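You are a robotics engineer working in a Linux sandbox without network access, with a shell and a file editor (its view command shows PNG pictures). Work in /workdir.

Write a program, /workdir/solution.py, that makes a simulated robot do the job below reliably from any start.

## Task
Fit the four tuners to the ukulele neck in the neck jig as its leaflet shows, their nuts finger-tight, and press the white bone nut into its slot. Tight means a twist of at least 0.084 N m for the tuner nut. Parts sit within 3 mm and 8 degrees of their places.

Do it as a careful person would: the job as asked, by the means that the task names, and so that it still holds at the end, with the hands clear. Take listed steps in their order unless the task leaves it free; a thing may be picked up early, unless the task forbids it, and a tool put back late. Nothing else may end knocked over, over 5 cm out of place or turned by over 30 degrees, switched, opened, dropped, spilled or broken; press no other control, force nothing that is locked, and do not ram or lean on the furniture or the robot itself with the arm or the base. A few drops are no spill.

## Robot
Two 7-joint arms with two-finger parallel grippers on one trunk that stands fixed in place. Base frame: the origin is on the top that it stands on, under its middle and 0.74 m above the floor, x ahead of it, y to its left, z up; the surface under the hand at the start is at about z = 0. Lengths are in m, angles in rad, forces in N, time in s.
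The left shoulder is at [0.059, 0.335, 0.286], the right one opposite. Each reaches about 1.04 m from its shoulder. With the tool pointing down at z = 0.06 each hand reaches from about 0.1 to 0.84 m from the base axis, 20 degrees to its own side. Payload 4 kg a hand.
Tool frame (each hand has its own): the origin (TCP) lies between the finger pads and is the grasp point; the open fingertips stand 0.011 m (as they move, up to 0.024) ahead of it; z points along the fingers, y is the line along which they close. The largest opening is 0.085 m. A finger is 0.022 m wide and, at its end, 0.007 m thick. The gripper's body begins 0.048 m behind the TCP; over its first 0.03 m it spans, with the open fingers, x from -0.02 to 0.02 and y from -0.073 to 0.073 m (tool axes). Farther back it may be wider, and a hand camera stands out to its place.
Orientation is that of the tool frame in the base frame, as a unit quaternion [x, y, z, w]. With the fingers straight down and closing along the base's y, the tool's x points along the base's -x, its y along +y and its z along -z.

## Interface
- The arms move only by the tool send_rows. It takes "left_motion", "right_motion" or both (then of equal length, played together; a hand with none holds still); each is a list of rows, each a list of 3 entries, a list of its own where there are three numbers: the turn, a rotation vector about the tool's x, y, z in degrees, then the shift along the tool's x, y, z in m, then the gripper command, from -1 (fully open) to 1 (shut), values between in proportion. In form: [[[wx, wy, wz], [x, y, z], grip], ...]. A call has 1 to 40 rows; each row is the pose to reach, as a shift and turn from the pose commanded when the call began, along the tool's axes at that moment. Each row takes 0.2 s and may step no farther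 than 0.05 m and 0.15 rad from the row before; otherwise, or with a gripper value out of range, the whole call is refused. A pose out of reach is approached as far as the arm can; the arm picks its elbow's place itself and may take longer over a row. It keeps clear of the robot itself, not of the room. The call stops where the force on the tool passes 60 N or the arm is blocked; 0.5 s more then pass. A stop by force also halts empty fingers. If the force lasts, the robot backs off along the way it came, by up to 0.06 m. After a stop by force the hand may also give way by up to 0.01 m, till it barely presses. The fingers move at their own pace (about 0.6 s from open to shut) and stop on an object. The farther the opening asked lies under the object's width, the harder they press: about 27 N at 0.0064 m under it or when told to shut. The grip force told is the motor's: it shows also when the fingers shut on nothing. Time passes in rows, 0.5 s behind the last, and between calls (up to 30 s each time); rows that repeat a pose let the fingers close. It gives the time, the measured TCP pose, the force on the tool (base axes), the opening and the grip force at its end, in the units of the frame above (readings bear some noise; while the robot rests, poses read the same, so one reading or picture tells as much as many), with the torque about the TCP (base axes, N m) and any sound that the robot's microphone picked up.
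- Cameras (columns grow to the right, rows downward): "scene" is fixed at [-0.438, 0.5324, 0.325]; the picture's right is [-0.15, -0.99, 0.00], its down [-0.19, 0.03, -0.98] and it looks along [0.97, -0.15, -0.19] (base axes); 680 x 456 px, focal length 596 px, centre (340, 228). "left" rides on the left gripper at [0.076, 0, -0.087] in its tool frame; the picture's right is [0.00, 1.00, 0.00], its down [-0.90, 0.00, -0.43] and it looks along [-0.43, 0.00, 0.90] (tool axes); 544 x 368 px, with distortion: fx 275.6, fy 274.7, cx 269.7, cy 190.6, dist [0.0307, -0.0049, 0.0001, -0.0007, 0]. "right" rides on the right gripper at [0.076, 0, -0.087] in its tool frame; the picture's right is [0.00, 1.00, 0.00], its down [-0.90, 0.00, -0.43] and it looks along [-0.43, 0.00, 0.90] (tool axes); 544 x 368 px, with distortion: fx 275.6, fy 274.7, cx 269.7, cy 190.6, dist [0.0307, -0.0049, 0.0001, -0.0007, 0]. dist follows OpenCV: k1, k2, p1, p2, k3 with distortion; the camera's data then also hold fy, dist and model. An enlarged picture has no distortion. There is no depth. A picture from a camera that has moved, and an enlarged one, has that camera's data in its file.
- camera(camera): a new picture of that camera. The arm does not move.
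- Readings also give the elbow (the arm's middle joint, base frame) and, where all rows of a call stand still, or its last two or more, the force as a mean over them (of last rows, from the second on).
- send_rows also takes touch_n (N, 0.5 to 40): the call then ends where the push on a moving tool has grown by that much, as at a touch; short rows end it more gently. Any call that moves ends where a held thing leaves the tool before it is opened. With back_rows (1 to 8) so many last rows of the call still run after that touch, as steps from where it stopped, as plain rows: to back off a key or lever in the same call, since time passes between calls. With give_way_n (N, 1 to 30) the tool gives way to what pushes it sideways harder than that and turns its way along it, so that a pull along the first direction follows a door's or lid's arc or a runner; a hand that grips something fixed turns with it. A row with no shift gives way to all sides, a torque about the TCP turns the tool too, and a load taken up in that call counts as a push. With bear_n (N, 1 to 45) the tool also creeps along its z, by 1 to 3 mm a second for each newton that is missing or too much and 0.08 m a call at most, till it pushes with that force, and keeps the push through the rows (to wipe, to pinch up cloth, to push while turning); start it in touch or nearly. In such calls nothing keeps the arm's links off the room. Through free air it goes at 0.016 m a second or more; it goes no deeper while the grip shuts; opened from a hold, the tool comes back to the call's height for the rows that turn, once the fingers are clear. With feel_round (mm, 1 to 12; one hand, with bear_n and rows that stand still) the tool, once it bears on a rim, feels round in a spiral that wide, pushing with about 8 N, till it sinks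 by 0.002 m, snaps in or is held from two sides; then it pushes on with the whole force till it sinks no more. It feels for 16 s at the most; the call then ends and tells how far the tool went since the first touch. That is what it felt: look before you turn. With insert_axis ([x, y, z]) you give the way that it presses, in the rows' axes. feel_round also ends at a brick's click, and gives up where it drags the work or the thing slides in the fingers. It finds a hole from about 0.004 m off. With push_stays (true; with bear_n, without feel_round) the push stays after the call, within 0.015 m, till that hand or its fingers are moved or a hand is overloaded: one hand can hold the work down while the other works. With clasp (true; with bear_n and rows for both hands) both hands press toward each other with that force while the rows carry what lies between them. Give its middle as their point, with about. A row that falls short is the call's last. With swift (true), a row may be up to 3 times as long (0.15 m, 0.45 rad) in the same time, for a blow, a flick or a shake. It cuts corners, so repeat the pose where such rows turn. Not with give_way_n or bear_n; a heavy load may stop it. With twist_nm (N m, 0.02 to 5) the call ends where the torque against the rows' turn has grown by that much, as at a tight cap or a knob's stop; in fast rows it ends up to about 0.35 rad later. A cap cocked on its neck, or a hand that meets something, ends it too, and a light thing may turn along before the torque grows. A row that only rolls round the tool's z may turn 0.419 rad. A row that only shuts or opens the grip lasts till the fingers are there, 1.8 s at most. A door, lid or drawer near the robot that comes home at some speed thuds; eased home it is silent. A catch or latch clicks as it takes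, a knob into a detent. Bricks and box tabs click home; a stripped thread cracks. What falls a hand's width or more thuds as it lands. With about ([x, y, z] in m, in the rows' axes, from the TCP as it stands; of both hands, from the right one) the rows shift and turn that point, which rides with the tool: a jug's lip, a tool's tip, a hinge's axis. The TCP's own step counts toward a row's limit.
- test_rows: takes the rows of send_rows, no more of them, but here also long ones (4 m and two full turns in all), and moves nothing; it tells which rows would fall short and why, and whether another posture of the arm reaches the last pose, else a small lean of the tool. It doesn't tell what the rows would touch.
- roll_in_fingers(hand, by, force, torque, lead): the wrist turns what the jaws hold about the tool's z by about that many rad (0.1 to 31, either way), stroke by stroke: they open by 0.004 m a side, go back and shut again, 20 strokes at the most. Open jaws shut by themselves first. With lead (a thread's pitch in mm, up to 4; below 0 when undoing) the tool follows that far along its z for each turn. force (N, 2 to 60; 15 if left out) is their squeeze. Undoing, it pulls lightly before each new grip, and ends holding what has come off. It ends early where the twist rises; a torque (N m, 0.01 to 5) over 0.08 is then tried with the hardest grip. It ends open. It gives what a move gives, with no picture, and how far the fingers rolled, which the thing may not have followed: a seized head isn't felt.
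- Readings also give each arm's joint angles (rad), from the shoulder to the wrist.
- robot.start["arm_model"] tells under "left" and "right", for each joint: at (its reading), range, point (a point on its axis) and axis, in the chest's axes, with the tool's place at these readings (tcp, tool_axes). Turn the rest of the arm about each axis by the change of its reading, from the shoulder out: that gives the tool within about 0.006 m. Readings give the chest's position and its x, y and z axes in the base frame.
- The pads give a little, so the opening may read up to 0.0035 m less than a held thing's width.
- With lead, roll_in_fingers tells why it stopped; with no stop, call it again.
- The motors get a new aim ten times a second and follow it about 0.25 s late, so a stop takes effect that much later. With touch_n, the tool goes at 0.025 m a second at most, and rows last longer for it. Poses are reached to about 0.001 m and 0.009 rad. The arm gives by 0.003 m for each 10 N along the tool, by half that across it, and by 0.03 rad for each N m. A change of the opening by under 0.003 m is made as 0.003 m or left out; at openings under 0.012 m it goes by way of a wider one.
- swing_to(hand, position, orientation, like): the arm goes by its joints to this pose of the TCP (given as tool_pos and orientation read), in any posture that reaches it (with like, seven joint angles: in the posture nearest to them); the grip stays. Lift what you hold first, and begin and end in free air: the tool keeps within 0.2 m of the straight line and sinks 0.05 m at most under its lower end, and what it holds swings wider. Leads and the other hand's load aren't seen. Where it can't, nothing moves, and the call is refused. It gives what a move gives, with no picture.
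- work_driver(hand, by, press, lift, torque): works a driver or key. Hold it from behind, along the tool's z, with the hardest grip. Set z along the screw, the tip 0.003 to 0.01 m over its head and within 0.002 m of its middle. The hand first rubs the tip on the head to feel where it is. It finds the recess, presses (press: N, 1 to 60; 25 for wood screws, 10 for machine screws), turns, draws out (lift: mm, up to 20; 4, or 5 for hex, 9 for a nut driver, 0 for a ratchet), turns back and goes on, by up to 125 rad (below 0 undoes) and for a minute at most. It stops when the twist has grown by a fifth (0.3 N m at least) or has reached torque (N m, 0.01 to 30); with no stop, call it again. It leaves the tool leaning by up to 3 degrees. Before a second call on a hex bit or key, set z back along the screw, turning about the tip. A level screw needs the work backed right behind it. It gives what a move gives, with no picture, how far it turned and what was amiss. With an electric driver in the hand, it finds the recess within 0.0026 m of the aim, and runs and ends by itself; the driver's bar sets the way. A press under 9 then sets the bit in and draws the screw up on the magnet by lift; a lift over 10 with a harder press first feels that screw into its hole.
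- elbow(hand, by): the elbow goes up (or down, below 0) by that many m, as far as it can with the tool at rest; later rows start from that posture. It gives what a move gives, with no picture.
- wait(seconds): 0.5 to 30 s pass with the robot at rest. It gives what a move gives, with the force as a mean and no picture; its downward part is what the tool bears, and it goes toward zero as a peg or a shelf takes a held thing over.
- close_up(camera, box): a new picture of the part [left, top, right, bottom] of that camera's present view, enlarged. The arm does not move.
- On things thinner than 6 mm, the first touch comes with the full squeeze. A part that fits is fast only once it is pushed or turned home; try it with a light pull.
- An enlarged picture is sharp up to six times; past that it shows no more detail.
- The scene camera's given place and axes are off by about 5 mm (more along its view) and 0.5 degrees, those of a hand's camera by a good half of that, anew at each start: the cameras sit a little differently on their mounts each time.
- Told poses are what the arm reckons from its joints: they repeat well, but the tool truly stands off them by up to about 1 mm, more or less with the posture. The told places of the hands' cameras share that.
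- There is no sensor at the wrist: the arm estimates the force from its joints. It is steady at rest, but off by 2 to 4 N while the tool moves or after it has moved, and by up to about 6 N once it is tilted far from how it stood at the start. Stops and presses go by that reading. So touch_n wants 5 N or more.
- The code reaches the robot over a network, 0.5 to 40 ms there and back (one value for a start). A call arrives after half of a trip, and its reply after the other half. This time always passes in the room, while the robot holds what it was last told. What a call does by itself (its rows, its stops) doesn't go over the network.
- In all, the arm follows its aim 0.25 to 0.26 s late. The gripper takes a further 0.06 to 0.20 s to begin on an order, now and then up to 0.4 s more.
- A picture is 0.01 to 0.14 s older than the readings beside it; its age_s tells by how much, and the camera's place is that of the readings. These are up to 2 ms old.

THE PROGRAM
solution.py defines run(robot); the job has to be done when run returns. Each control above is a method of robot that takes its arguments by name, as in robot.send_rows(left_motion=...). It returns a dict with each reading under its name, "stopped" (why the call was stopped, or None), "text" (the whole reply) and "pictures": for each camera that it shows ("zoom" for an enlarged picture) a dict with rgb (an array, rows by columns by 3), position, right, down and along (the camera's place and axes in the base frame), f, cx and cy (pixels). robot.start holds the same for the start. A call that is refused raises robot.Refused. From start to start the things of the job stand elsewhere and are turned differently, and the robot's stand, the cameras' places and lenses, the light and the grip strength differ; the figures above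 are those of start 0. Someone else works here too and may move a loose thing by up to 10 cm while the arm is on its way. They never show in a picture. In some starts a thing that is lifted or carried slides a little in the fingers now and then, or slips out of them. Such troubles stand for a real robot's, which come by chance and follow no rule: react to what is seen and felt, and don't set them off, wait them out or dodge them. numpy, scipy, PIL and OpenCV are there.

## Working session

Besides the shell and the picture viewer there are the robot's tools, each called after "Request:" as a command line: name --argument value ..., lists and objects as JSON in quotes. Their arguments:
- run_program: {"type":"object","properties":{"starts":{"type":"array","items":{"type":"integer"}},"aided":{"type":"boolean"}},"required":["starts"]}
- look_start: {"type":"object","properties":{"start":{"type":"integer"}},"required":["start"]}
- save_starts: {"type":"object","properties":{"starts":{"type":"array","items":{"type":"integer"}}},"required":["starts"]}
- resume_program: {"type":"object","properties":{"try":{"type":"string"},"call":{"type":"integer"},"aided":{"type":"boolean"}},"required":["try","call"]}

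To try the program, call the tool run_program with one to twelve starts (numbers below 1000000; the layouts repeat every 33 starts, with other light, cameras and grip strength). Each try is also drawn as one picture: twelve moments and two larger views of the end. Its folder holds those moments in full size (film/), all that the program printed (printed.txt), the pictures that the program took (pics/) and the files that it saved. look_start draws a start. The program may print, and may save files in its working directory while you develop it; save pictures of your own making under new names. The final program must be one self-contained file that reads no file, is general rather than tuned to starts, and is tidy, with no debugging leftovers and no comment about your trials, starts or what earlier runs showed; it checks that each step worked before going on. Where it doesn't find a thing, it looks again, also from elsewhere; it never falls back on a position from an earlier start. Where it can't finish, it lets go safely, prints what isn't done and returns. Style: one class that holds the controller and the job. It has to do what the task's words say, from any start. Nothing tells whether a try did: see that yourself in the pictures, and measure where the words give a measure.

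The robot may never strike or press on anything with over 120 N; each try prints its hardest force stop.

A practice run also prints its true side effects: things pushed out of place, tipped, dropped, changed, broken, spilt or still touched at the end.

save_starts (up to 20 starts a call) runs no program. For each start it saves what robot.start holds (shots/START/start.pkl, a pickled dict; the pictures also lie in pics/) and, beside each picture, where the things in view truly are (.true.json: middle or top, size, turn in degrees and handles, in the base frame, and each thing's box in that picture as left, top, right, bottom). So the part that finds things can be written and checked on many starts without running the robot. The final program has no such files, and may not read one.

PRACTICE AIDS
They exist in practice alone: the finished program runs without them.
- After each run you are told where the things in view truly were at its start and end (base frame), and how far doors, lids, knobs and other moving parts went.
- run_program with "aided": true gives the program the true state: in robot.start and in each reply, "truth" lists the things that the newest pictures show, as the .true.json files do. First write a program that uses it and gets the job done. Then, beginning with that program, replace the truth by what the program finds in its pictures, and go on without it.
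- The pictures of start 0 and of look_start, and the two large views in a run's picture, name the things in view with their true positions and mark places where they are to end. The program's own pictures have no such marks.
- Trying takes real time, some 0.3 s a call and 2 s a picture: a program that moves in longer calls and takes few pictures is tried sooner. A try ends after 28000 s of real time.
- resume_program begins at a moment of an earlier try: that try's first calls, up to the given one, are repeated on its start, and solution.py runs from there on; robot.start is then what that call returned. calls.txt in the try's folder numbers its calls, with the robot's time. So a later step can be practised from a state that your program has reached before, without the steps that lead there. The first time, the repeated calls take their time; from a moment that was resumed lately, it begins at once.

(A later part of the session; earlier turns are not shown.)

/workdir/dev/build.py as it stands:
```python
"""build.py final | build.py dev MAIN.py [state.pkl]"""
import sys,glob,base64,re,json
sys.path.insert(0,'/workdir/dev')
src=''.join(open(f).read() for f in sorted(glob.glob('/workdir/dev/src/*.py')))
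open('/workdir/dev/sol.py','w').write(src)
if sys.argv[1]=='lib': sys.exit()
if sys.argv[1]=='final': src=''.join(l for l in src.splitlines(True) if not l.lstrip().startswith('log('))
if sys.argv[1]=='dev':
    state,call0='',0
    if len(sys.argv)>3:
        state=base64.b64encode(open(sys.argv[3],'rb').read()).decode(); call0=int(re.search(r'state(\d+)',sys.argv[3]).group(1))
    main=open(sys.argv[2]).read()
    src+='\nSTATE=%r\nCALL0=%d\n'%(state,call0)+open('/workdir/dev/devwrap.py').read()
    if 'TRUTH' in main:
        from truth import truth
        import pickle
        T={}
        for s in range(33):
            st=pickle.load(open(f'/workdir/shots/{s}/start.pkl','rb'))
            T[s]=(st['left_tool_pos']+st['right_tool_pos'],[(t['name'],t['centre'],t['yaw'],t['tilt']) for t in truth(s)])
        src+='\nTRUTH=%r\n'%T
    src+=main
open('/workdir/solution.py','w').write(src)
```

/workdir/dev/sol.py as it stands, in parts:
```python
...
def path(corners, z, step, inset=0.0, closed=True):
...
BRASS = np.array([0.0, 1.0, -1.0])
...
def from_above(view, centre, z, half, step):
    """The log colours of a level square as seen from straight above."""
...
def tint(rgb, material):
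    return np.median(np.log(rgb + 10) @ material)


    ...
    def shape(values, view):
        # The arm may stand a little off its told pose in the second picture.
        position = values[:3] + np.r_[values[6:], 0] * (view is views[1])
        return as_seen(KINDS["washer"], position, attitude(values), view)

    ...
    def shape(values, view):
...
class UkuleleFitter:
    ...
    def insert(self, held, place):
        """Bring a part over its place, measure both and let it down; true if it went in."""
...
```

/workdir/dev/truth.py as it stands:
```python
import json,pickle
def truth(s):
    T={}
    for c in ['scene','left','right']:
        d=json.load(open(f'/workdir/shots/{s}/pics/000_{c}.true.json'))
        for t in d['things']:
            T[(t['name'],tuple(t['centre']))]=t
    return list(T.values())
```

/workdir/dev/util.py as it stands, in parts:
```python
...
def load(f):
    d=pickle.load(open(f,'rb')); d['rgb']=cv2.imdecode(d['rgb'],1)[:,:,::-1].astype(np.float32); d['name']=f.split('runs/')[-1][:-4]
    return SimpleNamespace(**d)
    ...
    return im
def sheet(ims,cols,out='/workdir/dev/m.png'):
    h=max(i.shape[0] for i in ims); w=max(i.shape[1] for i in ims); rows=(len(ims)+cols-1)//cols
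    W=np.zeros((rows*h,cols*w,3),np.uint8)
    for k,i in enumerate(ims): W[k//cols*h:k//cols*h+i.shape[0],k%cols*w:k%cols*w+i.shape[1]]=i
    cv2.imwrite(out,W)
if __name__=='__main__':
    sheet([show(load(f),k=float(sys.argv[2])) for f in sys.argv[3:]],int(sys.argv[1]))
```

Request:
run_program --starts '[72,73,74,75,76,77,78,79,80,81,82,83]'

```text
start 72: the program ran to its end; ended at 1461 s after 407 calls; force stops 0; side effects: none; picture: runs/037_start72/film.png
truly, at the start (base frame, m): ukulele neck middle [0.43, 0.148, 0.011], turned -86.0 degrees; ukulele tuner middle [0.052, -0.115, 0.021], turned 119.0 degrees; brass tuner washer middle [0.409, -0.137, 0.013], turned -76.0 degrees; ukulele tuner middle [0.431, -0.072, 0.021], turned -98.0 degrees; brass tuner washer middle [0.397, -0.181, 0.015], turned -86.0 degrees; ukulele tuner middle [0.225, -0.011, 0.021], turned -142.0 degrees; brass tuner washer middle [0.4, -0.22, 0.015], turned -90.0 degrees; ukulele tuner middle [0.306, -0.223, 0.021], turned 134.0 degrees; brass tuner washer middle [0.405, -0.272, 0.007], turned -94.0 degrees; tuner nut middle [0.231, -0.18, 0.003], turned 28.0 degrees; tuner nut middle [0.488, -0.093, 0.003], turned -125.0 degrees; tuner nut middle [0.442, -0.329, 0.003], turned 154.0 degrees; tuner nut middle [0.132, -0.038, 0.003], turned 57.0 degrees; white bone nut middle [0.054, -0.166, 0.005], turned 41.0 degrees; tuner leaflet middle [0.629, 0.01, 0.133], turned -90.0 degrees; maple spacer middle [0.362, -0.45, 0.016], turned -90.0 degrees
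truly, at the end (base frame, m): ukulele neck middle [0.319, 0.112, 0.034], turned -90.0 degrees; ukulele tuner middle [0.288, 0.015, 0.033], turned 87.0 degrees; brass tuner washer middle [0.3, 0.014, 0.037], turned -103.0 degrees; ukulele tuner middle [0.288, -0.034, 0.033], turned 89.0 degrees; brass tuner washer middle [0.3, -0.034, 0.037], turned -98.0 degrees; ukulele tuner middle [0.352, 0.013, 0.033], turned -91.0 degrees; brass tuner washer middle [0.34, -0.034, 0.037], turned -37.0 degrees; ukulele tuner middle [0.352, -0.034, 0.033], turned -92.0 degrees; brass tuner washer middle [0.34, 0.014, 0.037], turned 1.0 degrees; tuner nut middle [0.34, 0.014, 0.041], turned 142.0 degrees; tuner nut middle [0.3, 0.014, 0.041], turned -44.0 degrees; tuner nut middle [0.3, -0.034, 0.041], turned -58.0 degrees; white bone nut middle [0.32, 0.063, 0.045], turned 90.0 degrees; pickup base plate middle [0.341, -0.613, 0.024], turned -90.0 degrees
The tuners and the bone nut are fitted.

start 73: the program ran to its end; ended at 1331 s after 346 calls; force stops 0; side effects: none; picture: runs/037_start73/film.png
truly, at the start (base frame, m): ukulele neck middle [0.421, 0.172, 0.011], turned -91.0 degrees; ukulele tuner middle [0.153, 0.069, 0.021], turned -121.0 degrees; brass tuner washer middle [0.35, -0.09, 0.015], turned -90.0 degrees; ukulele tuner middle [0.081, -0.121, 0.021], turned -167.0 degrees; brass tuner washer middle [0.356, -0.127, 0.015], turned -76.0 degrees; ukulele tuner middle [0.482, -0.224, 0.021], turned -150.0 degrees; brass tuner washer middle [0.35, -0.17, 0.015], turned -90.0 degrees; ukulele tuner middle [0.096, -0.197, 0.021], turned -180.0 degrees; brass tuner washer middle [0.35, -0.21, 0.015], turned -90.0 degrees; tuner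 nut middle [0.41, -0.141, 0.003], turned -126.0 degrees; tuner nut middle [0.191, -0.157, 0.003], turned -123.0 degrees; tuner nut middle [0.181, -0.254, 0.003], turned 162.0 degrees; tuner nut middle [0.283, -0.062, 0.003], turned 163.0 degrees; white bone nut middle [0.27, -0.246, 0.005], turned 27.0 degrees; tuner leaflet middle [0.581, 0.083, 0.133], turned -91.0 degrees; maple spacer middle [0.312, -0.4, 0.016], turned -90.0 degrees
truly, at the end (base frame, m): ukulele neck middle [0.269, 0.162, 0.034], turned -89.0 degrees; ukulele tuner middle [0.238, 0.016, 0.033], turned 88.0 degrees; brass tuner washer middle [0.29, 0.016, 0.037], turned -107.0 degrees; ukulele tuner middle [0.302, 0.016, 0.033], turned -92.0 degrees; brass tuner washer middle [0.25, 0.064, 0.037], turned -31.0 degrees; ukulele tuner middle [0.238, 0.064, 0.033], turned 88.0 degrees; ukulele tuner middle [0.302, 0.064, 0.033], turned -92.0 degrees; brass tuner washer middle [0.289, 0.064, 0.037], turned -129.0 degrees; tuner nut middle [0.25, 0.016, 0.041], turned -54.0 degrees; tuner nut middle [0.29, 0.064, 0.041], turned -43.0 degrees; tuner nut middle [0.25, 0.064, 0.041], turned 74.0 degrees; tuner nut middle [0.29, 0.016, 0.041], turned 72.0 degrees; white bone nut middle [0.27, 0.113, 0.045], turned 90.0 degrees
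The tuners and the bone nut are fitted.

start 74: the program ran to its end; ended at 1337 s after 354 calls; force stops 0; side effects: none; picture: runs/037_start74/film.png
truly, at the start (base frame, m): ukulele neck middle [0.828, 0.493, 0.011], turned -128.0 degrees; ukulele tuner middle [0.471, 0.411, 0.021], turned -109.0 degrees; brass tuner washer middle [0.576, 0.288, 0.015], turned -132.0 degrees; ukulele tuner middle [0.59, 0.097, 0.021], turned -52.0 degrees; brass tuner washer middle [0.541, 0.265, 0.015], turned -140.0 degrees; ukulele tuner middle [0.414, 0.241, 0.021], turned -139.0 degrees; brass tuner washer middle [0.518, 0.234, 0.015], turned -134.0 degrees; ukulele tuner middle [0.426, 0.518, 0.021], turned -169.0 degrees; brass tuner washer middle [0.488, 0.205, 0.015], turned -135.0 degrees; tuner nut middle [0.466, 0.276, 0.003], turned -46.0 degrees; tuner nut middle [0.681, 0.297, 0.003], turned 34.0 degrees; tuner nut middle [0.587, 0.225, 0.003], turned -113.0 degrees; tuner nut middle [0.409, 0.373, 0.003], turned 105.0 degrees; white bone nut middle [0.498, 0.136, 0.005], turned -98.0 degrees; maple spacer middle [0.327, 0.098, 0.016], turned -135.0 degrees; cream slug coil middle [0.343, 0.025, 0.006], turned -135.0 degrees
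truly, at the end (base frame, m): ukulele neck middle [0.694, 0.525, 0.034], turned -134.0 degrees; ukulele tuner middle [0.614, 0.398, 0.033], turned -136.0 degrees; brass tuner washer middle [0.606, 0.407, 0.037], turned -123.0 degrees; ukulele tuner middle [0.603, 0.478, 0.033], turned 43.0 degrees; brass tuner washer middle [0.578, 0.435, 0.037], turned -110.0 degrees; ukulele tuner middle [0.569, 0.444, 0.033], turned 43.0 degrees; brass tuner washer middle [0.611, 0.47, 0.037], turned -125.0 degrees; ukulele tuner middle [0.648, 0.432, 0.033], turned -137.0 degrees; brass tuner washer middle [0.639, 0.441, 0.037], turned -120.0 degrees; tuner nut middle [0.606, 0.407, 0.041], turned 13.0 degrees; tuner nut middle [0.611, 0.469, 0.041], turned -99.0 degrees; tuner nut middle [0.639, 0.441, 0.041], turned 138.0 degrees; tuner nut middle [0.577, 0.436, 0.041], turned -161.0 degrees; white bone nut middle [0.659, 0.49, 0.045], turned -134.0 degrees; pickup leaflet middle [0.409, -0.197, 0.133], turned -135.0 degrees
The tuners and the bone nut are fitted.

start 75: the program ran to its end; ended at 1472 s after 393 calls; force stops 0; side effects: none; picture: runs/037_start75/film.png
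truly, at the start (base frame, m): ukulele neck middle [0.439, 0.188, 0.011], turned -89.0 degrees; ukulele tuner middle [0.171, 0.047, 0.021], turned -130.0 degrees; brass tuner washer middle [0.4, -0.04, 0.015], turned -90.0 degrees; ukulele tuner middle [0.367, -0.252, 0.021], turned -29.0 degrees; brass tuner washer middle [0.39, -0.077, 0.013], turned -99.0 degrees; ukulele tuner middle [0.306, -0.075, 0.021], turned 47.0 degrees; brass tuner washer middle [0.4, -0.12, 0.015], turned -90.0 degrees; ukulele tuner middle [0.266, -0.238, 0.021], turned 177.0 degrees; brass tuner washer middle [0.407, -0.171, 0.007], turned -86.0 degrees; tuner nut middle [0.195, 0.242, 0.003], turned -82.0 degrees; tuner nut middle [0.175, -0.129, 0.003], turned 57.0 degrees; tuner nut middle [0.22, 0.037, 0.003], turned -159.0 degrees; tuner nut middle [0.295, -0.137, 0.003], turned 50.0 degrees; white bone nut middle [0.161, -0.049, 0.005], turned 163.0 degrees; tuner leaflet middle [0.607, 0.097, 0.133], turned -88.0 degrees; maple spacer middle [0.362, -0.35, 0.016], turned -90.0 degrees
truly, at the end (base frame, m): ukulele neck middle [0.319, 0.212, 0.034], turned -89.0 degrees; ukulele tuner middle [0.288, 0.067, 0.033], turned 88.0 degrees; brass tuner washer middle [0.34, 0.065, 0.037], turned -67.0 degrees; ukulele tuner middle [0.288, 0.115, 0.033], turned 88.0 degrees; brass tuner washer middle [0.34, 0.114, 0.037], turned -123.0 degrees; ukulele tuner middle [0.352, 0.114, 0.033], turned -92.0 degrees; brass tuner washer middle [0.3, 0.066, 0.037], turned -53.0 degrees; ukulele tuner middle [0.352, 0.066, 0.033], turned -92.0 degrees; brass tuner washer middle [0.3, 0.114, 0.037], turned -7.0 degrees; tuner nut middle [0.3, 0.066, 0.041], turned 7.0 degrees; tuner nut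 middle [0.3, 0.114, 0.041], turned 148.0 degrees; tuner nut middle [0.34, 0.066, 0.041], turned 61.0 degrees; tuner nut middle [0.34, 0.114, 0.041], turned -172.0 degrees; white bone nut middle [0.319, 0.163, 0.045], turned 90.0 degrees
The tuners and the bone nut are fitted.

start 76: the program ran to its end; ended at 1364 s after 359 calls; force stops 0; side effects: none; picture: runs/037_start76/film.png
truly, at the start (base frame, m): ukulele neck middle [0.833, 0.487, 0.011], turned -132.0 degrees; ukulele tuner middle [0.274, 0.238, 0.021], turned -138.0 degrees; brass tuner washer middle [0.578, 0.287, 0.015], turned -137.0 degrees; ukulele tuner middle [0.601, 0.098, 0.021], turned -176.0 degrees; brass tuner washer middle [0.544, 0.262, 0.015], turned -135.0 degrees; ukulele tuner middle [0.455, 0.132, 0.021], turned -50.0 degrees; brass tuner washer middle [0.523, 0.226, 0.012], turned -135.0 degrees; ukulele tuner middle [0.432, 0.484, 0.021], turned -109.0 degrees; brass tuner washer middle [0.488, 0.205, 0.015], turned -135.0 degrees; tuner nut middle [0.453, 0.582, 0.003], turned 88.0 degrees; tuner nut middle [0.521, 0.167, 0.003], turned 113.0 degrees; tuner nut middle [0.375, 0.281, 0.003], turned -162.0 degrees; tuner nut middle [0.597, 0.201, 0.003], turned -132.0 degrees; white bone nut middle [0.525, 0.374, 0.005], turned 12.0 degrees; cream slug coil middle [0.343, 0.025, 0.006], turned -135.0 degrees; maple spacer middle [0.327, 0.098, 0.016], turned -135.0 degrees
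truly, at the end (base frame, m): ukulele neck middle [0.694, 0.526, 0.034], turned -134.0 degrees; ukulele tuner middle [0.647, 0.432, 0.033], turned -137.0 degrees; brass tuner washer middle [0.605, 0.407, 0.037], turned -117.0 degrees; ukulele tuner middle [0.603, 0.478, 0.033], turned 42.0 degrees; brass tuner washer middle [0.577, 0.435, 0.037], turned -95.0 degrees; ukulele tuner middle [0.614, 0.399, 0.033], turned -136.0 degrees; brass tuner washer middle [0.611, 0.47, 0.037], turned -82.0 degrees; ukulele tuner middle [0.569, 0.444, 0.033], turned 43.0 degrees; brass tuner washer middle [0.639, 0.441, 0.037], turned -134.0 degrees; tuner nut middle [0.577, 0.436, 0.041], turned -168.0 degrees; tuner nut middle [0.639, 0.441, 0.041], turned -165.0 degrees; tuner nut middle [0.605, 0.407, 0.041], turned -166.0 degrees; tuner nut middle [0.611, 0.47, 0.041], turned 78.0 degrees; white bone nut middle [0.659, 0.49, 0.045], turned 46.0 degrees; pickup leaflet middle [0.409, -0.197, 0.133], turned -135.0 degrees
The tuners and the bone nut are fitted.

start 77: the program ran to its end; ended at 1371 s after 353 calls; force stops 0; side effects: none; picture: runs/037_start77/film.png
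truly, at the start (base frame, m): ukulele neck middle [0.453, 0.292, 0.011], turned -88.0 degrees; ukulele tuner middle [0.187, -0.183, 0.021], turned -107.0 degrees; brass tuner washer middle [0.406, -0.042, 0.015], turned -89.0 degrees; ukulele tuner middle [0.124, -0.208, 0.021], turned 148.0 degrees; brass tuner washer middle [0.4, -0.08, 0.015], turned -90.0 degrees; ukulele tuner middle [0.314, -0.134, 0.021], turned -134.0 degrees; brass tuner washer middle [0.4, -0.12, 0.015], turned -90.0 degrees; ukulele tuner middle [0.47, -0.012, 0.021], turned 105.0 degrees; brass tuner washer middle [0.4, -0.16, 0.015], turned -90.0 degrees; tuner nut middle [0.269, -0.198, 0.003], turned 130.0 degrees; tuner nut middle [0.38, -0.227, 0.003], turned 6.0 degrees; tuner nut middle [0.181, 0.056, 0.003], turned 74.0 degrees; tuner nut middle [0.482, 0.061, 0.003], turned 134.0 degrees; white bone nut middle [0.191, 0.209, 0.005], turned -22.0 degrees; tuner leaflet middle [0.618, 0.052, 0.133], turned -92.0 degrees; maple spacer middle [0.362, -0.35, 0.016], turned -90.0 degrees
truly, at the end (base frame, m): ukulele neck middle [0.319, 0.212, 0.034], turned -89.0 degrees; ukulele tuner middle [0.288, 0.115, 0.033], turned 88.0 degrees; brass tuner washer middle [0.34, 0.067, 0.037], turned -71.0 degrees; ukulele tuner middle [0.352, 0.066, 0.033], turned -92.0 degrees; brass tuner washer middle [0.3, 0.066, 0.037], turned -122.0 degrees; ukulele tuner middle [0.288, 0.067, 0.033], turned 88.0 degrees; brass tuner washer middle [0.34, 0.114, 0.037], turned -112.0 degrees; ukulele tuner middle [0.352, 0.114, 0.033], turned -92.0 degrees; brass tuner washer middle [0.3, 0.114, 0.037], turned -125.0 degrees; tuner nut middle [0.34, 0.114, 0.041], turned -153.0 degrees; tuner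 nut middle [0.3, 0.066, 0.041], turned 79.0 degrees; tuner nut middle [0.34, 0.066, 0.041], turned 84.0 degrees; tuner nut middle [0.3, 0.114, 0.041], turned -94.0 degrees; white bone nut middle [0.319, 0.163, 0.045], turned -90.0 degrees
The tuners and the bone nut are fitted.

start 78: the program ran to its end; ended at 6571 s after 1636 calls; force stops 0; side effects: none; picture: runs/037_start78/film.png
truly, at the start (base frame, m): ukulele neck middle [0.395, 0.2, 0.011], turned -80.0 degrees; ukulele tuner middle [0.264, -0.141, 0.021], turned 33.0 degrees; brass tuner washer middle [0.35, -0.09, 0.015], turned -90.0 degrees; ukulele tuner middle [0.061, -0.138, 0.021], turned 85.0 degrees; brass tuner washer middle [0.355, -0.132, 0.015], turned -91.0 degrees; ukulele tuner middle [0.283, -0.291, 0.021], turned -51.0 degrees; brass tuner washer middle [0.35, -0.17, 0.015], turned -90.0 degrees; ukulele tuner middle [0.24, -0.218, 0.021], turned -158.0 degrees; brass tuner washer middle [0.357, -0.221, 0.007], turned -89.0 degrees; tuner nut middle [0.402, -0.058, 0.003], turned -68.0 degrees; tuner nut middle [0.04, -0.177, 0.003], turned -173.0 degrees; tuner nut middle [0.508, -0.219, 0.003], turned -21.0 degrees; tuner nut middle [0.111, -0.173, 0.003], turned 99.0 degrees; white bone nut middle [0.136, 0.02, 0.005], turned -18.0 degrees; tuner leaflet middle [0.579, 0.06, 0.133], turned -90.0 degrees; cream slug coil middle [0.375, -0.44, 0.006], turned -90.0 degrees
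truly, at the end (base frame, m): ukulele neck middle [0.27, 0.163, 0.034], turned -90.0 degrees; ukulele tuner middle [0.302, 0.064, 0.033], turned -90.0 degrees; brass tuner washer middle [0.291, 0.017, 0.037], turned -74.0 degrees; ukulele tuner middle [0.238, 0.016, 0.033], turned 90.0 degrees; brass tuner washer middle [0.251, 0.016, 0.037], turned -105.0 degrees; ukulele tuner middle [0.302, 0.016, 0.033], turned -90.0 degrees; brass tuner washer middle [0.29, 0.064, 0.037], turned -94.0 degrees; ukulele tuner middle [0.238, 0.064, 0.033], turned 90.0 degrees; brass tuner washer middle [0.357, -0.224, 0.013], turned -52.0 degrees; tuner nut middle [0.402, -0.058, 0.003], turned -68.0 degrees; tuner nut middle [0.04, -0.177, 0.003], turned -173.0 degrees; tuner nut middle [0.508, -0.219, 0.003], turned -21.0 degrees; tuner nut middle [0.111, -0.173, 0.003], turned 99.0 degrees; white bone nut middle [0.136, 0.02, 0.005], turned -18.0 degrees
Stopped: no washer could be picked up.
Not done: washer, nut, nut, nut, nut, bone nut.

start 79: the program ran to its end; ended at 1330 s after 358 calls; force stops 0; side effects: none; picture: runs/037_start79/film.png
truly, at the start (base frame, m): ukulele neck middle [0.737, 0.394, 0.011], turned -136.0 degrees; ukulele tuner middle [0.57, 0.556, 0.021], turned 18.0 degrees; brass tuner washer middle [0.539, 0.251, 0.015], turned -133.0 degrees; ukulele tuner middle [0.345, 0.181, 0.021], turned 32.0 degrees; brass tuner washer middle [0.509, 0.226, 0.015], turned -135.0 degrees; ukulele tuner middle [0.443, 0.095, 0.021], turned -47.0 degrees; brass tuner washer middle [0.481, 0.198, 0.015], turned -135.0 degrees; ukulele tuner middle [0.289, 0.484, 0.021], turned 53.0 degrees; brass tuner washer middle [0.453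, 0.17, 0.015], turned -135.0 degrees; tuner nut middle [0.462, 0.266, 0.003], turned 98.0 degrees; tuner nut middle [0.643, 0.585, 0.003], turned 66.0 degrees; tuner nut middle [0.531, 0.29, 0.003], turned 158.0 degrees; tuner nut middle [0.328, 0.351, 0.003], turned -123.0 degrees; white bone nut middle [0.505, 0.322, 0.005], turned -17.0 degrees; maple spacer middle [0.291, 0.062, 0.016], turned -135.0 degrees; cream slug coil middle [0.307, -0.011, 0.006], turned -135.0 degrees
truly, at the end (base frame, m): ukulele neck middle [0.658, 0.49, 0.034], turned -134.0 degrees; ukulele tuner middle [0.568, 0.443, 0.033], turned 42.0 degrees; brass tuner washer middle [0.57, 0.372, 0.037], turned -111.0 degrees; ukulele tuner middle [0.534, 0.409, 0.033], turned 43.0 degrees; brass tuner washer middle [0.541, 0.4, 0.037], turned -100.0 degrees; ukulele tuner middle [0.578, 0.363, 0.033], turned -136.0 degrees; brass tuner washer middle [0.604, 0.406, 0.037], turned -83.0 degrees; ukulele tuner middle [0.612, 0.397, 0.033], turned -137.0 degrees; brass tuner washer middle [0.576, 0.434, 0.037], turned -125.0 degrees; tuner nut middle [0.604, 0.406, 0.041], turned 77.0 degrees; tuner nut middle [0.57, 0.372, 0.041], turned 132.0 degrees; tuner nut middle [0.576, 0.434, 0.041], turned -158.0 degrees; tuner nut middle [0.542, 0.4, 0.041], turned -40.0 degrees; white bone nut middle [0.624, 0.455, 0.045], turned -135.0 degrees; pickup leaflet middle [0.374, -0.233, 0.133], turned -135.0 degrees
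The tuners and the bone nut are fitted.

start 80: the program ran to its end; ended at 1437 s after 380 calls; force stops 0; side effects: none; picture: runs/037_start80/film.png
truly, at the start (base frame, m): ukulele neck middle [0.356, 0.265, 0.011], turned -86.0 degrees; ukulele tuner middle [0.005, 0.104, 0.021], turned 85.0 degrees; brass tuner washer middle [0.311, -0.038, 0.012], turned -82.0 degrees; ukulele tuner middle [0.349, 0.029, 0.021], turned 5.0 degrees; brass tuner washer middle [0.3, -0.08, 0.015], turned -90.0 degrees; ukulele tuner middle [0.4, -0.154, 0.021], turned 131.0 degrees; brass tuner washer middle [0.3, -0.12, 0.015], turned -90.0 degrees; ukulele tuner middle [0.173, -0.204, 0.021], turned -120.0 degrees; brass tuner washer middle [0.3, -0.16, 0.015], turned -90.0 degrees; tuner nut middle [0.369, -0.078, 0.003], turned -139.0 degrees; tuner nut middle [0.129, -0.115, 0.003], turned 116.0 degrees; tuner nut middle [-0.082, 0.028, 0.003], turned -24.0 degrees; tuner nut middle [0.342, -0.262, 0.003], turned 128.0 degrees; white bone nut middle [0.127, -0.024, 0.005], turned 162.0 degrees; tuner leaflet middle [0.529, 0.11, 0.133], turned -90.0 degrees; maple spacer middle [0.262, -0.35, 0.016], turned -90.0 degrees
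truly, at the end (base frame, m): ukulele neck middle [0.219, 0.212, 0.034], turned -89.0 degrees; ukulele tuner middle [0.188, 0.114, 0.033], turned 88.0 degrees; brass tuner washer middle [0.2, 0.114, 0.037], turned 9.0 degrees; ukulele tuner middle [0.188, 0.066, 0.033], turned 88.0 degrees; brass tuner washer middle [0.24, 0.066, 0.037], turned -60.0 degrees; ukulele tuner middle [0.252, 0.114, 0.033], turned -92.0 degrees; brass tuner washer middle [0.201, 0.066, 0.037], turned -80.0 degrees; ukulele tuner middle [0.252, 0.066, 0.033], turned -91.0 degrees; brass tuner washer middle [0.24, 0.114, 0.037], turned -35.0 degrees; tuner nut middle [0.24, 0.066, 0.041], turned 71.0 degrees; tuner nut middle [0.24, 0.114, 0.041], turned -163.0 degrees; tuner nut middle [0.2, 0.114, 0.041], turned -167.0 degrees; tuner nut middle [0.2, 0.066, 0.041], turned -41.0 degrees; white bone nut middle [0.219, 0.163, 0.045], turned 90.0 degrees; pickup leaflet middle [0.529, -0.5, 0.133], turned -90.0 degrees
The tuners and the bone nut are fitted.

start 81: the program ran to its end; ended at 1386 s after 368 calls; force stops 0; side effects: none; picture: runs/037_start81/film.png
truly, at the start (base frame, m): ukulele neck middle [0.466, 0.239, 0.011], turned -90.0 degrees; ukulele tuner middle [0.166, -0.077, 0.021], turned 132.0 degrees; brass tuner washer middle [0.4, -0.04, 0.015], turned -90.0 degrees; ukulele tuner middle [0.286, -0.111, 0.021], turned -84.0 degrees; brass tuner washer middle [0.4, -0.08, 0.015], turned -90.0 degrees; ukulele tuner middle [0.134, -0.218, 0.021], turned -113.0 degrees; brass tuner washer middle [0.4, -0.12, 0.015], turned -90.0 degrees; ukulele tuner middle [0.262, -0.259, 0.021], turned -175.0 degrees; brass tuner washer middle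 [0.407, -0.168, 0.011], turned -76.0 degrees; tuner nut middle [0.403, -0.297, 0.003], turned 25.0 degrees; tuner nut middle [0.45, -0.179, 0.003], turned 142.0 degrees; white bone nut middle [0.402, 0.227, 0.005], turned 178.0 degrees; tuner leaflet middle [0.621, 0.131, 0.133], turned -91.0 degrees; maple spacer middle [0.362, -0.35, 0.016], turned -90.0 degrees; bar magnet middle [0.32, -0.35, 0.016], turned -90.0 degrees; cream slug coil middle [0.425, -0.39, 0.006], turned -90.0 degrees
truly, at the end (base frame, m): ukulele neck middle [0.319, 0.212, 0.034], turned -89.0 degrees; brass tuner washer middle [0.34, 0.066, 0.037], turned -57.0 degrees; ukulele tuner middle [0.288, 0.066, 0.033], turned 89.0 degrees; brass tuner washer middle [0.3, 0.066, 0.037], turned -130.0 degrees; ukulele tuner middle [0.288, 0.115, 0.033], turned 88.0 degrees; brass tuner washer middle [0.34, 0.114, 0.037], turned -42.0 degrees; ukulele tuner middle [0.352, 0.114, 0.033], turned -92.0 degrees; brass tuner washer middle [0.3, 0.114, 0.037], turned -39.0 degrees; tuner nut middle [0.3, 0.114, 0.041], turned 26.0 degrees; tuner nut middle [0.34, 0.114, 0.041], turned 123.0 degrees; tuner nut middle [0.3, 0.066, 0.041], turned -54.0 degrees; white bone nut middle [0.32, 0.163, 0.045], turned 90.0 degrees
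The tuners and the bone nut are fitted.

start 82: the program ran to its end; ended at 1401 s after 364 calls; force stops 0; side effects: none; picture: runs/037_start82/film.png
truly, at the start (base frame, m): ukulele neck middle [0.461, 0.124, 0.011], turned -93.0 degrees; ukulele tuner middle [0.267, -0.148, 0.021], turned 26.0 degrees; brass tuner washer middle [0.4, -0.14, 0.015], turned -90.0 degrees; ukulele tuner middle [0.183, 0.052, 0.021], turned 49.0 degrees; brass tuner washer middle [0.4, -0.18, 0.015], turned -90.0 degrees; ukulele tuner middle [0.301, -0.296, 0.021], turned -147.0 degrees; brass tuner washer middle [0.407, -0.219, 0.015], turned -90.0 degrees; ukulele tuner middle [0.241, -0.213, 0.021], turned -165.0 degrees; brass tuner washer middle [0.395, -0.269, 0.011], turned -84.0 degrees; tuner nut middle [0.192, -0.268, 0.003], turned 88.0 degrees; tuner nut middle [0.494, -0.326, 0.003], turned -123.0 degrees; tuner nut middle [0.245, -0.357, 0.003], turned -70.0 degrees; white bone nut middle [0.449, -0.137, 0.005], turned 54.0 degrees; cream slug coil middle [0.425, -0.49, 0.006], turned -90.0 degrees; tuner leaflet middle [0.623, 0.061, 0.133], turned -90.0 degrees; maple spacer middle [0.362, -0.45, 0.016], turned -90.0 degrees
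truly, at the end (base frame, m): ukulele neck middle [0.319, 0.112, 0.034], turned -89.0 degrees; ukulele tuner middle [0.352, 0.014, 0.033], turned -91.0 degrees; brass tuner washer middle [0.341, -0.034, 0.037], turned -67.0 degrees; ukulele tuner middle [0.352, -0.034, 0.033], turned -92.0 degrees; brass tuner washer middle [0.3, -0.034, 0.037], turned -55.0 degrees; ukulele tuner middle [0.288, 0.015, 0.033], turned 87.0 degrees; brass tuner washer middle [0.339, 0.014, 0.037], turned -94.0 degrees; ukulele tuner middle [0.288, -0.033, 0.033], turned 88.0 degrees; brass tuner washer middle [0.3, 0.014, 0.037], turned -35.0 degrees; tuner nut middle [0.34, 0.014, 0.041], turned -100.0 degrees; tuner nut middle [0.34, -0.034, 0.041], turned -9.0 degrees; tuner nut middle [0.3, 0.014, 0.041], turned -44.0 degrees; white bone nut middle [0.319, 0.063, 0.045], turned 90.0 degrees; pickup base plate middle [0.341, -0.613, 0.024], turned -90.0 degrees
The tuners and the bone nut are fitted.

start 83: the program ran to its end; ended at 1333 s after 343 calls; force stops 0; side effects: none; picture: runs/037_start83/film.png
truly, at the start (base frame, m): ukulele neck middle [0.44, 0.198, 0.011], turned -87.0 degrees; ukulele tuner middle [0.465, -0.136, 0.021], turned 85.0 degrees; brass tuner washer middle [0.408, -0.041, 0.015], turned -84.0 degrees; ukulele tuner middle [0.214, -0.267, 0.021], turned -71.0 degrees; brass tuner washer middle [0.4, -0.079, 0.015], turned -89.0 degrees; ukulele tuner middle [0.196, -0.057, 0.021], turned 124.0 degrees; brass tuner washer middle [0.403, -0.119, 0.015], turned -85.0 degrees; brass tuner washer middle [0.407, -0.16, 0.015], turned -85.0 degrees; tuner nut middle [0.463, -0.095, 0.003], turned -177.0 degrees; tuner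 nut middle [0.303, -0.124, 0.003], turned 74.0 degrees; tuner nut middle [0.213, 0.007, 0.003], turned 50.0 degrees; tuner nut middle [0.498, -0.07, 0.003], turned -78.0 degrees; white bone nut middle [0.333, -0.05, 0.005], turned -35.0 degrees; tuner leaflet middle [0.629, 0.11, 0.133], turned -90.0 degrees; maple spacer middle [0.362, -0.35, 0.016], turned -90.0 degrees; cream slug coil middle [0.425, -0.39, 0.006], turned -90.0 degrees
truly, at the end (base frame, m): ukulele neck middle [0.319, 0.212, 0.034], turned -90.0 degrees; ukulele tuner middle [0.288, 0.115, 0.033], turned 88.0 degrees; brass tuner washer middle [0.34, 0.066, 0.037], turned -67.0 degrees; ukulele tuner middle [0.352, 0.066, 0.033], turned -92.0 degrees; brass tuner washer middle [0.3, 0.066, 0.037], turned -61.0 degrees; ukulele tuner middle [0.352, 0.114, 0.033], turned -92.0 degrees; brass tuner washer middle [0.34, 0.114, 0.037], turned -31.0 degrees; ukulele tuner middle [0.288, 0.066, 0.033], turned 89.0 degrees; brass tuner washer middle [0.3, 0.114, 0.037], turned -81.0 degrees; tuner nut middle [0.34, 0.114, 0.041], turned -33.0 degrees; tuner nut middle [0.3, 0.066, 0.041], turned -163.0 degrees; tuner nut middle [0.34, 0.066, 0.041], turned 141.0 degrees; tuner nut middle [0.3, 0.114, 0.041], turned 23.0 degrees; white bone nut middle [0.32, 0.163, 0.045], turned -90.0 degrees
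The tuners and the bone nut are fitted.
```

```bash
cd /workdir; ls runs/037_start78 runs/037_start78/film | tr '\n' ' '; ls runs/037_start78/pics | wc -l;  ls runs/037_start78/pics | head -6; sed -n '200,212p' runs/037_start78/calls.txt | cut -c1-160; python3 - <<'EOF'
import cv2,numpy as np
a=cv2.imread('/workdir/runs/037_start72/film.png'); print(a.shape)
EOF
```

```text
runs/037_start78: calls.txt film film.png pics printed.txt solution.py  runs/037_start78/film: 00_0s.png 01_111s.png 02_244s.png 03_605s.png 04_1064s.png 05_1664s.png 06_2277s.png 07_3138s.png 08_3868s.png 09_4779s.png 10_5602s.png 11_6571s.png 1850
000_left.json
000_left.png
000_right.json
000_right.png
000_scene.json
000_scene.png
200 376.5 s close_up
201 377.6 s send_rows
202 381.7 s send_rows
203 385.2 s send_rows
204 386.8 s send_rows
205 387.7 s send_rows
206 389.1 s send_rows
207 389.8 s send_rows
208 390.9 s send_rows
209 391.9 s send_rows
210 394.1 s send_rows
211 395.0 s swing_to
212 395.0 s close_up
(1000, 1280, 3)
```

View /workdir/runs/037_start72/film.png

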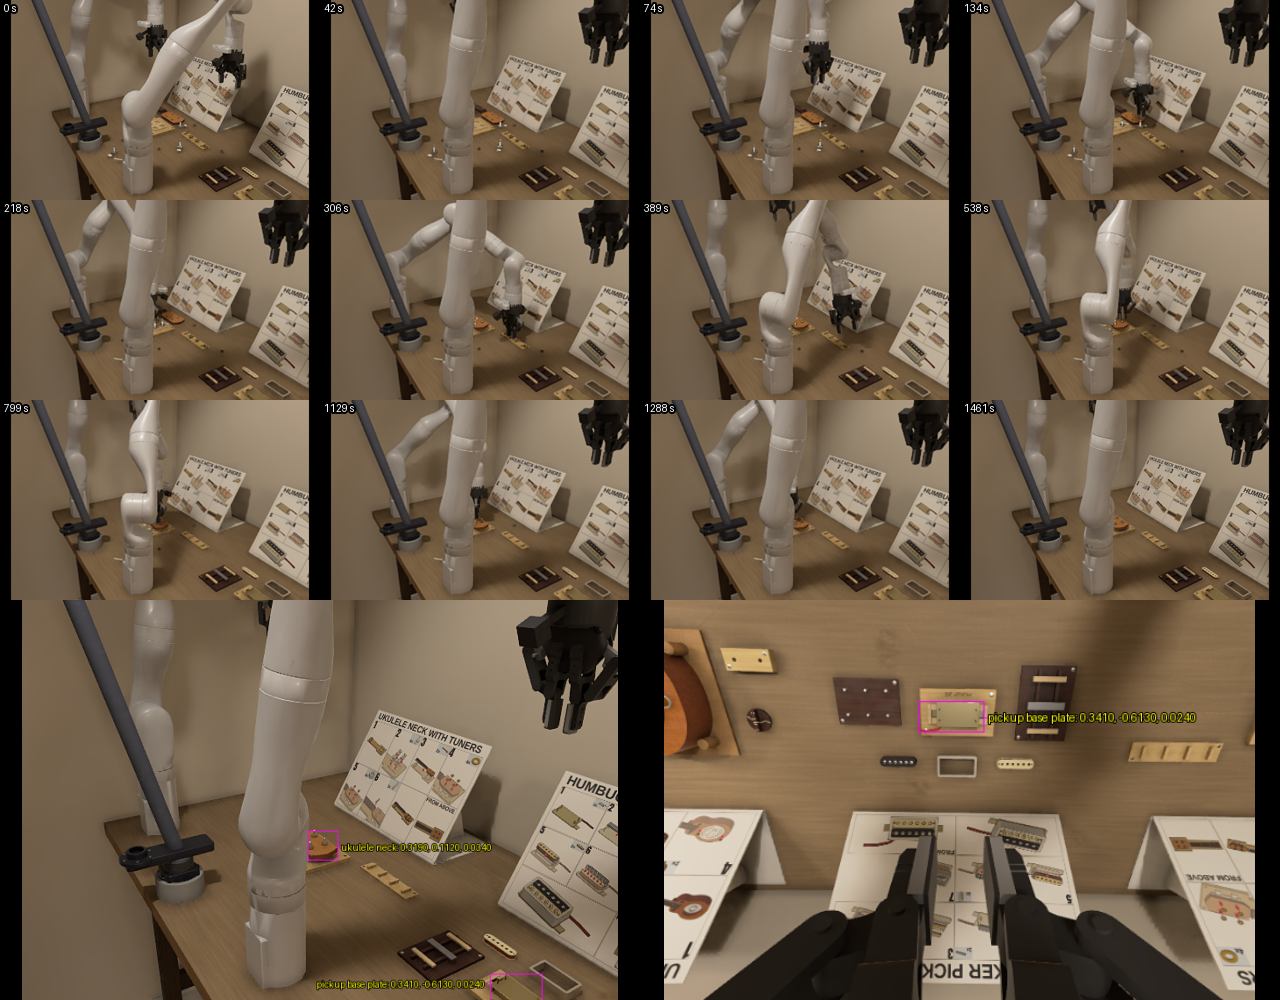

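```bash
cd /workdir; cat > dev/last.py <<'EOF'
"""last.py runs... : the last hand-camera picture of each run"""
import sys,glob,cv2,numpy as np
ims=[]
for d in sys.argv[1:]:
    fs=sorted(glob.glob(d+'/pics/*zoom*.png'),key=lambda f:int(f.split('/')[-1].split('_')[0]))
    row=[]
    for f in fs[-1:]:
        im=cv2.resize(cv2.imread(f),(320,216),interpolation=cv2.INTER_AREA); cv2.putText(im,d.split('/')[-1],(3,13),0,0.45,(0,255,255),1); ims.append(im)
while len(ims)%4: ims.append(np.zeros_like(ims[0]))
cv2.imwrite('/workdir/dev/m.png',np.vstack([np.hstack(ims[i:i+4]) for i in range(0,len(ims),4)]))
EOF
ls runs/037_start78/pics | grep png | sed -n '30,75p' | tr '\n' ' '; python3 dev/last.py runs/037_start*; cat runs/037_start72/pics/$(ls runs/037_start72/pics | grep json | tail -1) | cut -c1-400
```

```text
1009_zoom.png 1010_zoom.png 1012_zoom.png 1013_zoom.png 1015_zoom.png 1016_zoom.png 1018_zoom.png 1019_zoom.png 101_zoom.png 1021_zoom.png 1022_zoom.png 1024_zoom.png 1025_zoom.png 1027_zoom.png 1028_zoom.png 1031_zoom.png 1033_zoom.png 1036_zoom.png 1038_zoom.png 1039_zoom.png 1041_zoom.png 1042_zoom.png 1044_zoom.png 1045_zoom.png 1047_zoom.png 1048_zoom.png 1051_zoom.png 1052_zoom.png 1054_zoom.png 1055_zoom.png 1057_zoom.png 1058_zoom.png 105_zoom.png 1060_zoom.png 1061_zoom.png 1063_zoom.png 1064_zoom.png 1066_zoom.png 1067_zoom.png 1070_zoom.png 1072_zoom.png 1075_zoom.png 1077_zoom.png 1078_zoom.png 1080_zoom.png 1081_zoom.png {"position": [0.2422, 0.0641, 0.1682], "right": [-0.0022, 1.0, 0.0034], "down": [0.9025, 0.0005, 0.4307], "along": [0.4307, 0.0041, -0.9025], "f": 744.4, "cx": 269.5, "cy": 110.6, "age_s": 0.1}
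```

View /workdir/dev/m.png

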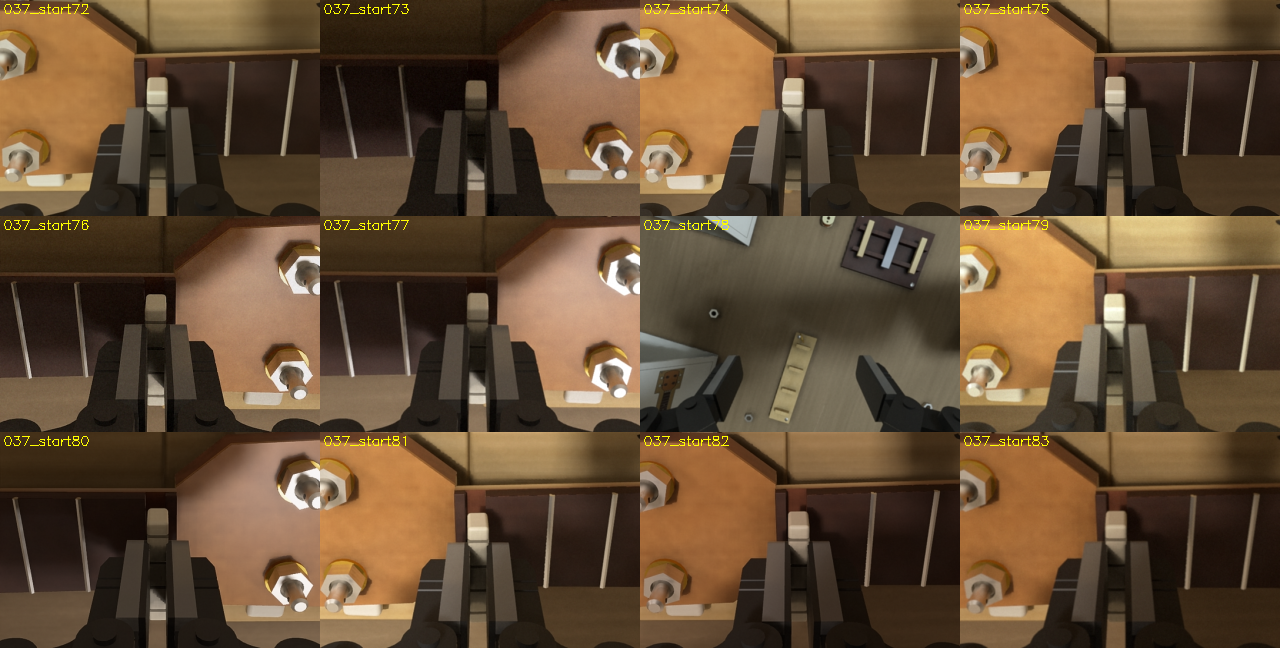

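```bash
cd /workdir; python3 - <<'EOF'
import glob,cv2,numpy as np,json
d='runs/037_start78'
fs=sorted(glob.glob(d+'/pics/*zoom*.png'),key=lambda f:int(f.split('/')[-1].split('_')[0]))
n=lambda f:int(f.split('/')[-1].split('_')[0])
sel=[f for f in fs if 178<=n(f)<=520 and json.load(open(f[:-4]+'.json'))['position'][2]<0.22 and json.load(open(f[:-4]+'.json'))['position'][1]<-0.1]
print([n(f) for f in sel]); ims=[]
for f in sel[:20]:
    im=cv2.resize(cv2.imread(f),(256,173),interpolation=cv2.INTER_AREA); cv2.putText(im,str(n(f)),(3,13),0,0.45,(0,255,255),1); ims.append(im)
while len(ims)%5: ims.append(np.zeros_like(ims[0]))
cv2.imwrite('/workdir/dev/m.png',np.vstack([np.hstack(ims[i:i+5]) for i in range(0,len(ims),5)]))
EOF
```

```text
[178, 180, 201, 203, 223, 225, 233, 235, 248, 250, 266, 268, 292, 294, 368, 370, 409, 411, 482, 484]
```

View /workdir/dev/m.png

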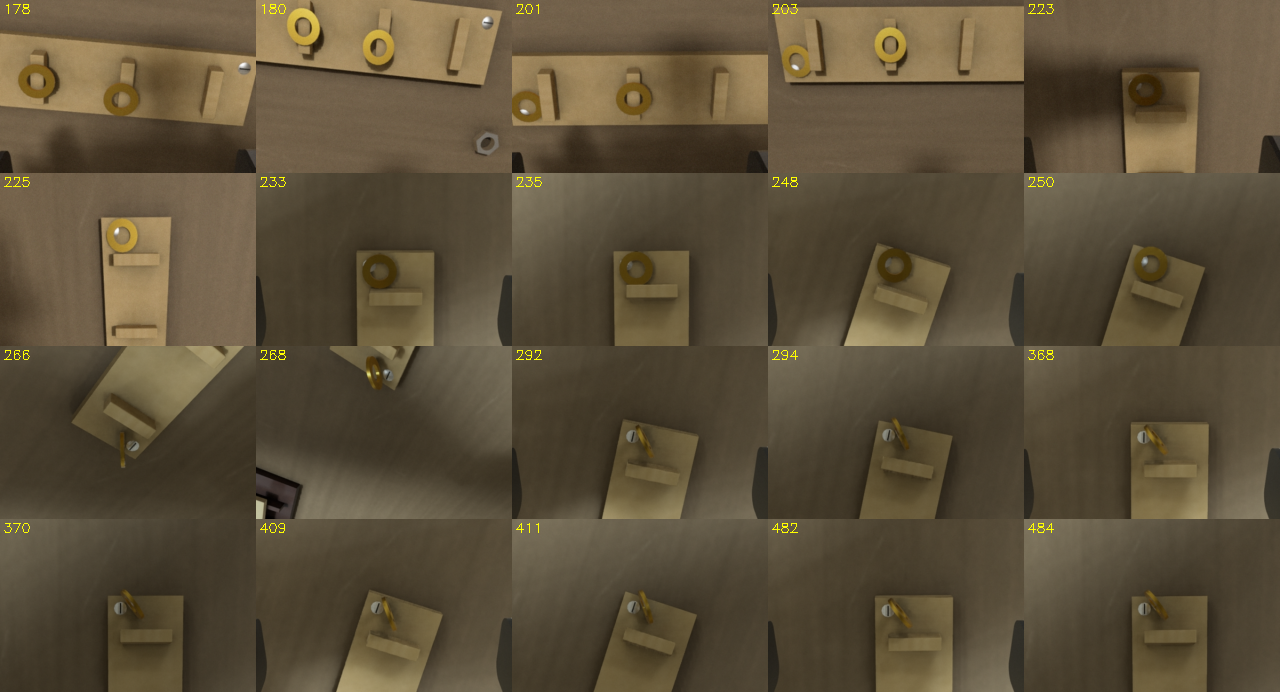

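```bash
cd /workdir; cat >> dev/util.py <<'EOF'
def pic(run,n,width=0.07):
    import json
    f='/workdir/runs/%s/pics/%03d_zoom'%(run,n); j=json.load(open(f+'.json')); rgb=cv2.imread(f+'.png')[:,:,::-1].astype(np.float32)
    A=np.array([j['right'],j['down'],j['along']]).T; M=np.array([[0,1,0],[-0.902,0,-0.431],[-0.431,0,0.902]]).T
    tool=A@M.T; eye=np.array(j['position'])
    return SimpleNamespace(rgb=rgb,size=rgb.shape[1::-1],f=j['f'],centre=np.array([j['cx'],j['cy']]),eye=eye,axes=A,tool=tool,tcp=eye-tool@[0.076,0,-0.087],width=width,name='%s:%d'%(run,n))
EOF
python3 - <<'EOF'
s=open('/workdir/dev/util.py').read(); i=s.index("if __name__"); j=s.index("def pic(")
open('/workdir/dev/util.py','w').write(s[:i]+s[j:]+s[i:j])
EOF
cat > /tmp/t7.py <<'EOF'
import sys; sys.path.insert(0,'/workdir/dev')
from util import *
V=[(pic('037_start78',n),np.array([0.357,-0.224,0.013])) for n in (266,268,292,294,409,411)]
V+=[(load(glob.glob('/workdir/runs/036_start59/v%04d_*'%n)[0]),np.array([0.386,-0.174,0.013])) for n in (393,395,497,499,507,509)]
ims=[]
for v,c in V:
    col,P,seen=from_above(v,c,c[2],34,0.0007); b=col@BRASS-tint(v.rgb[::4,::4],BRASS)
    print(v.name,'max %.2f'%b.max(),[int((b>t).sum()) for t in (0.3,0.4,0.5,0.6)])
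    im=cv2.resize(cv2.applyColorMap(np.clip(b*255,0,255).astype(np.uint8),cv2.COLORMAP_JET),(200,200),interpolation=cv2.INTER_NEAREST); ims.append(im)
sheet(ims,6)
EOF
python3 /tmp/t7.py
```

```text
037_start78:266 max 1.10 [78, 64, 51, 41]
037_start78:268 max 1.08 [209, 174, 158, 132]
037_start78:292 max 0.85 [81, 70, 52, 35]
037_start78:294 max 0.96 [77, 64, 54, 39]
037_start78:409 max 0.87 [80, 61, 52, 38]
037_start78:411 max 0.98 [96, 70, 57, 37]
036_start59/v0393_pinpoint_washer max 1.00 [148, 90, 72, 48]
036_start59/v0395_pinpoint_washer max 0.90 [87, 68, 50, 38]
036_start59/v0497_pinpoint_washer max 1.14 [353, 221, 205, 186]
036_start59/v0499_pinpoint_washer max 0.88 [51, 39, 32, 26]
036_start59/v0507_pinpoint_washer max 0.97 [200, 188, 173, 155]
036_start59/v0509_pinpoint_washer max 0.96 [80, 70, 49, 29]
```

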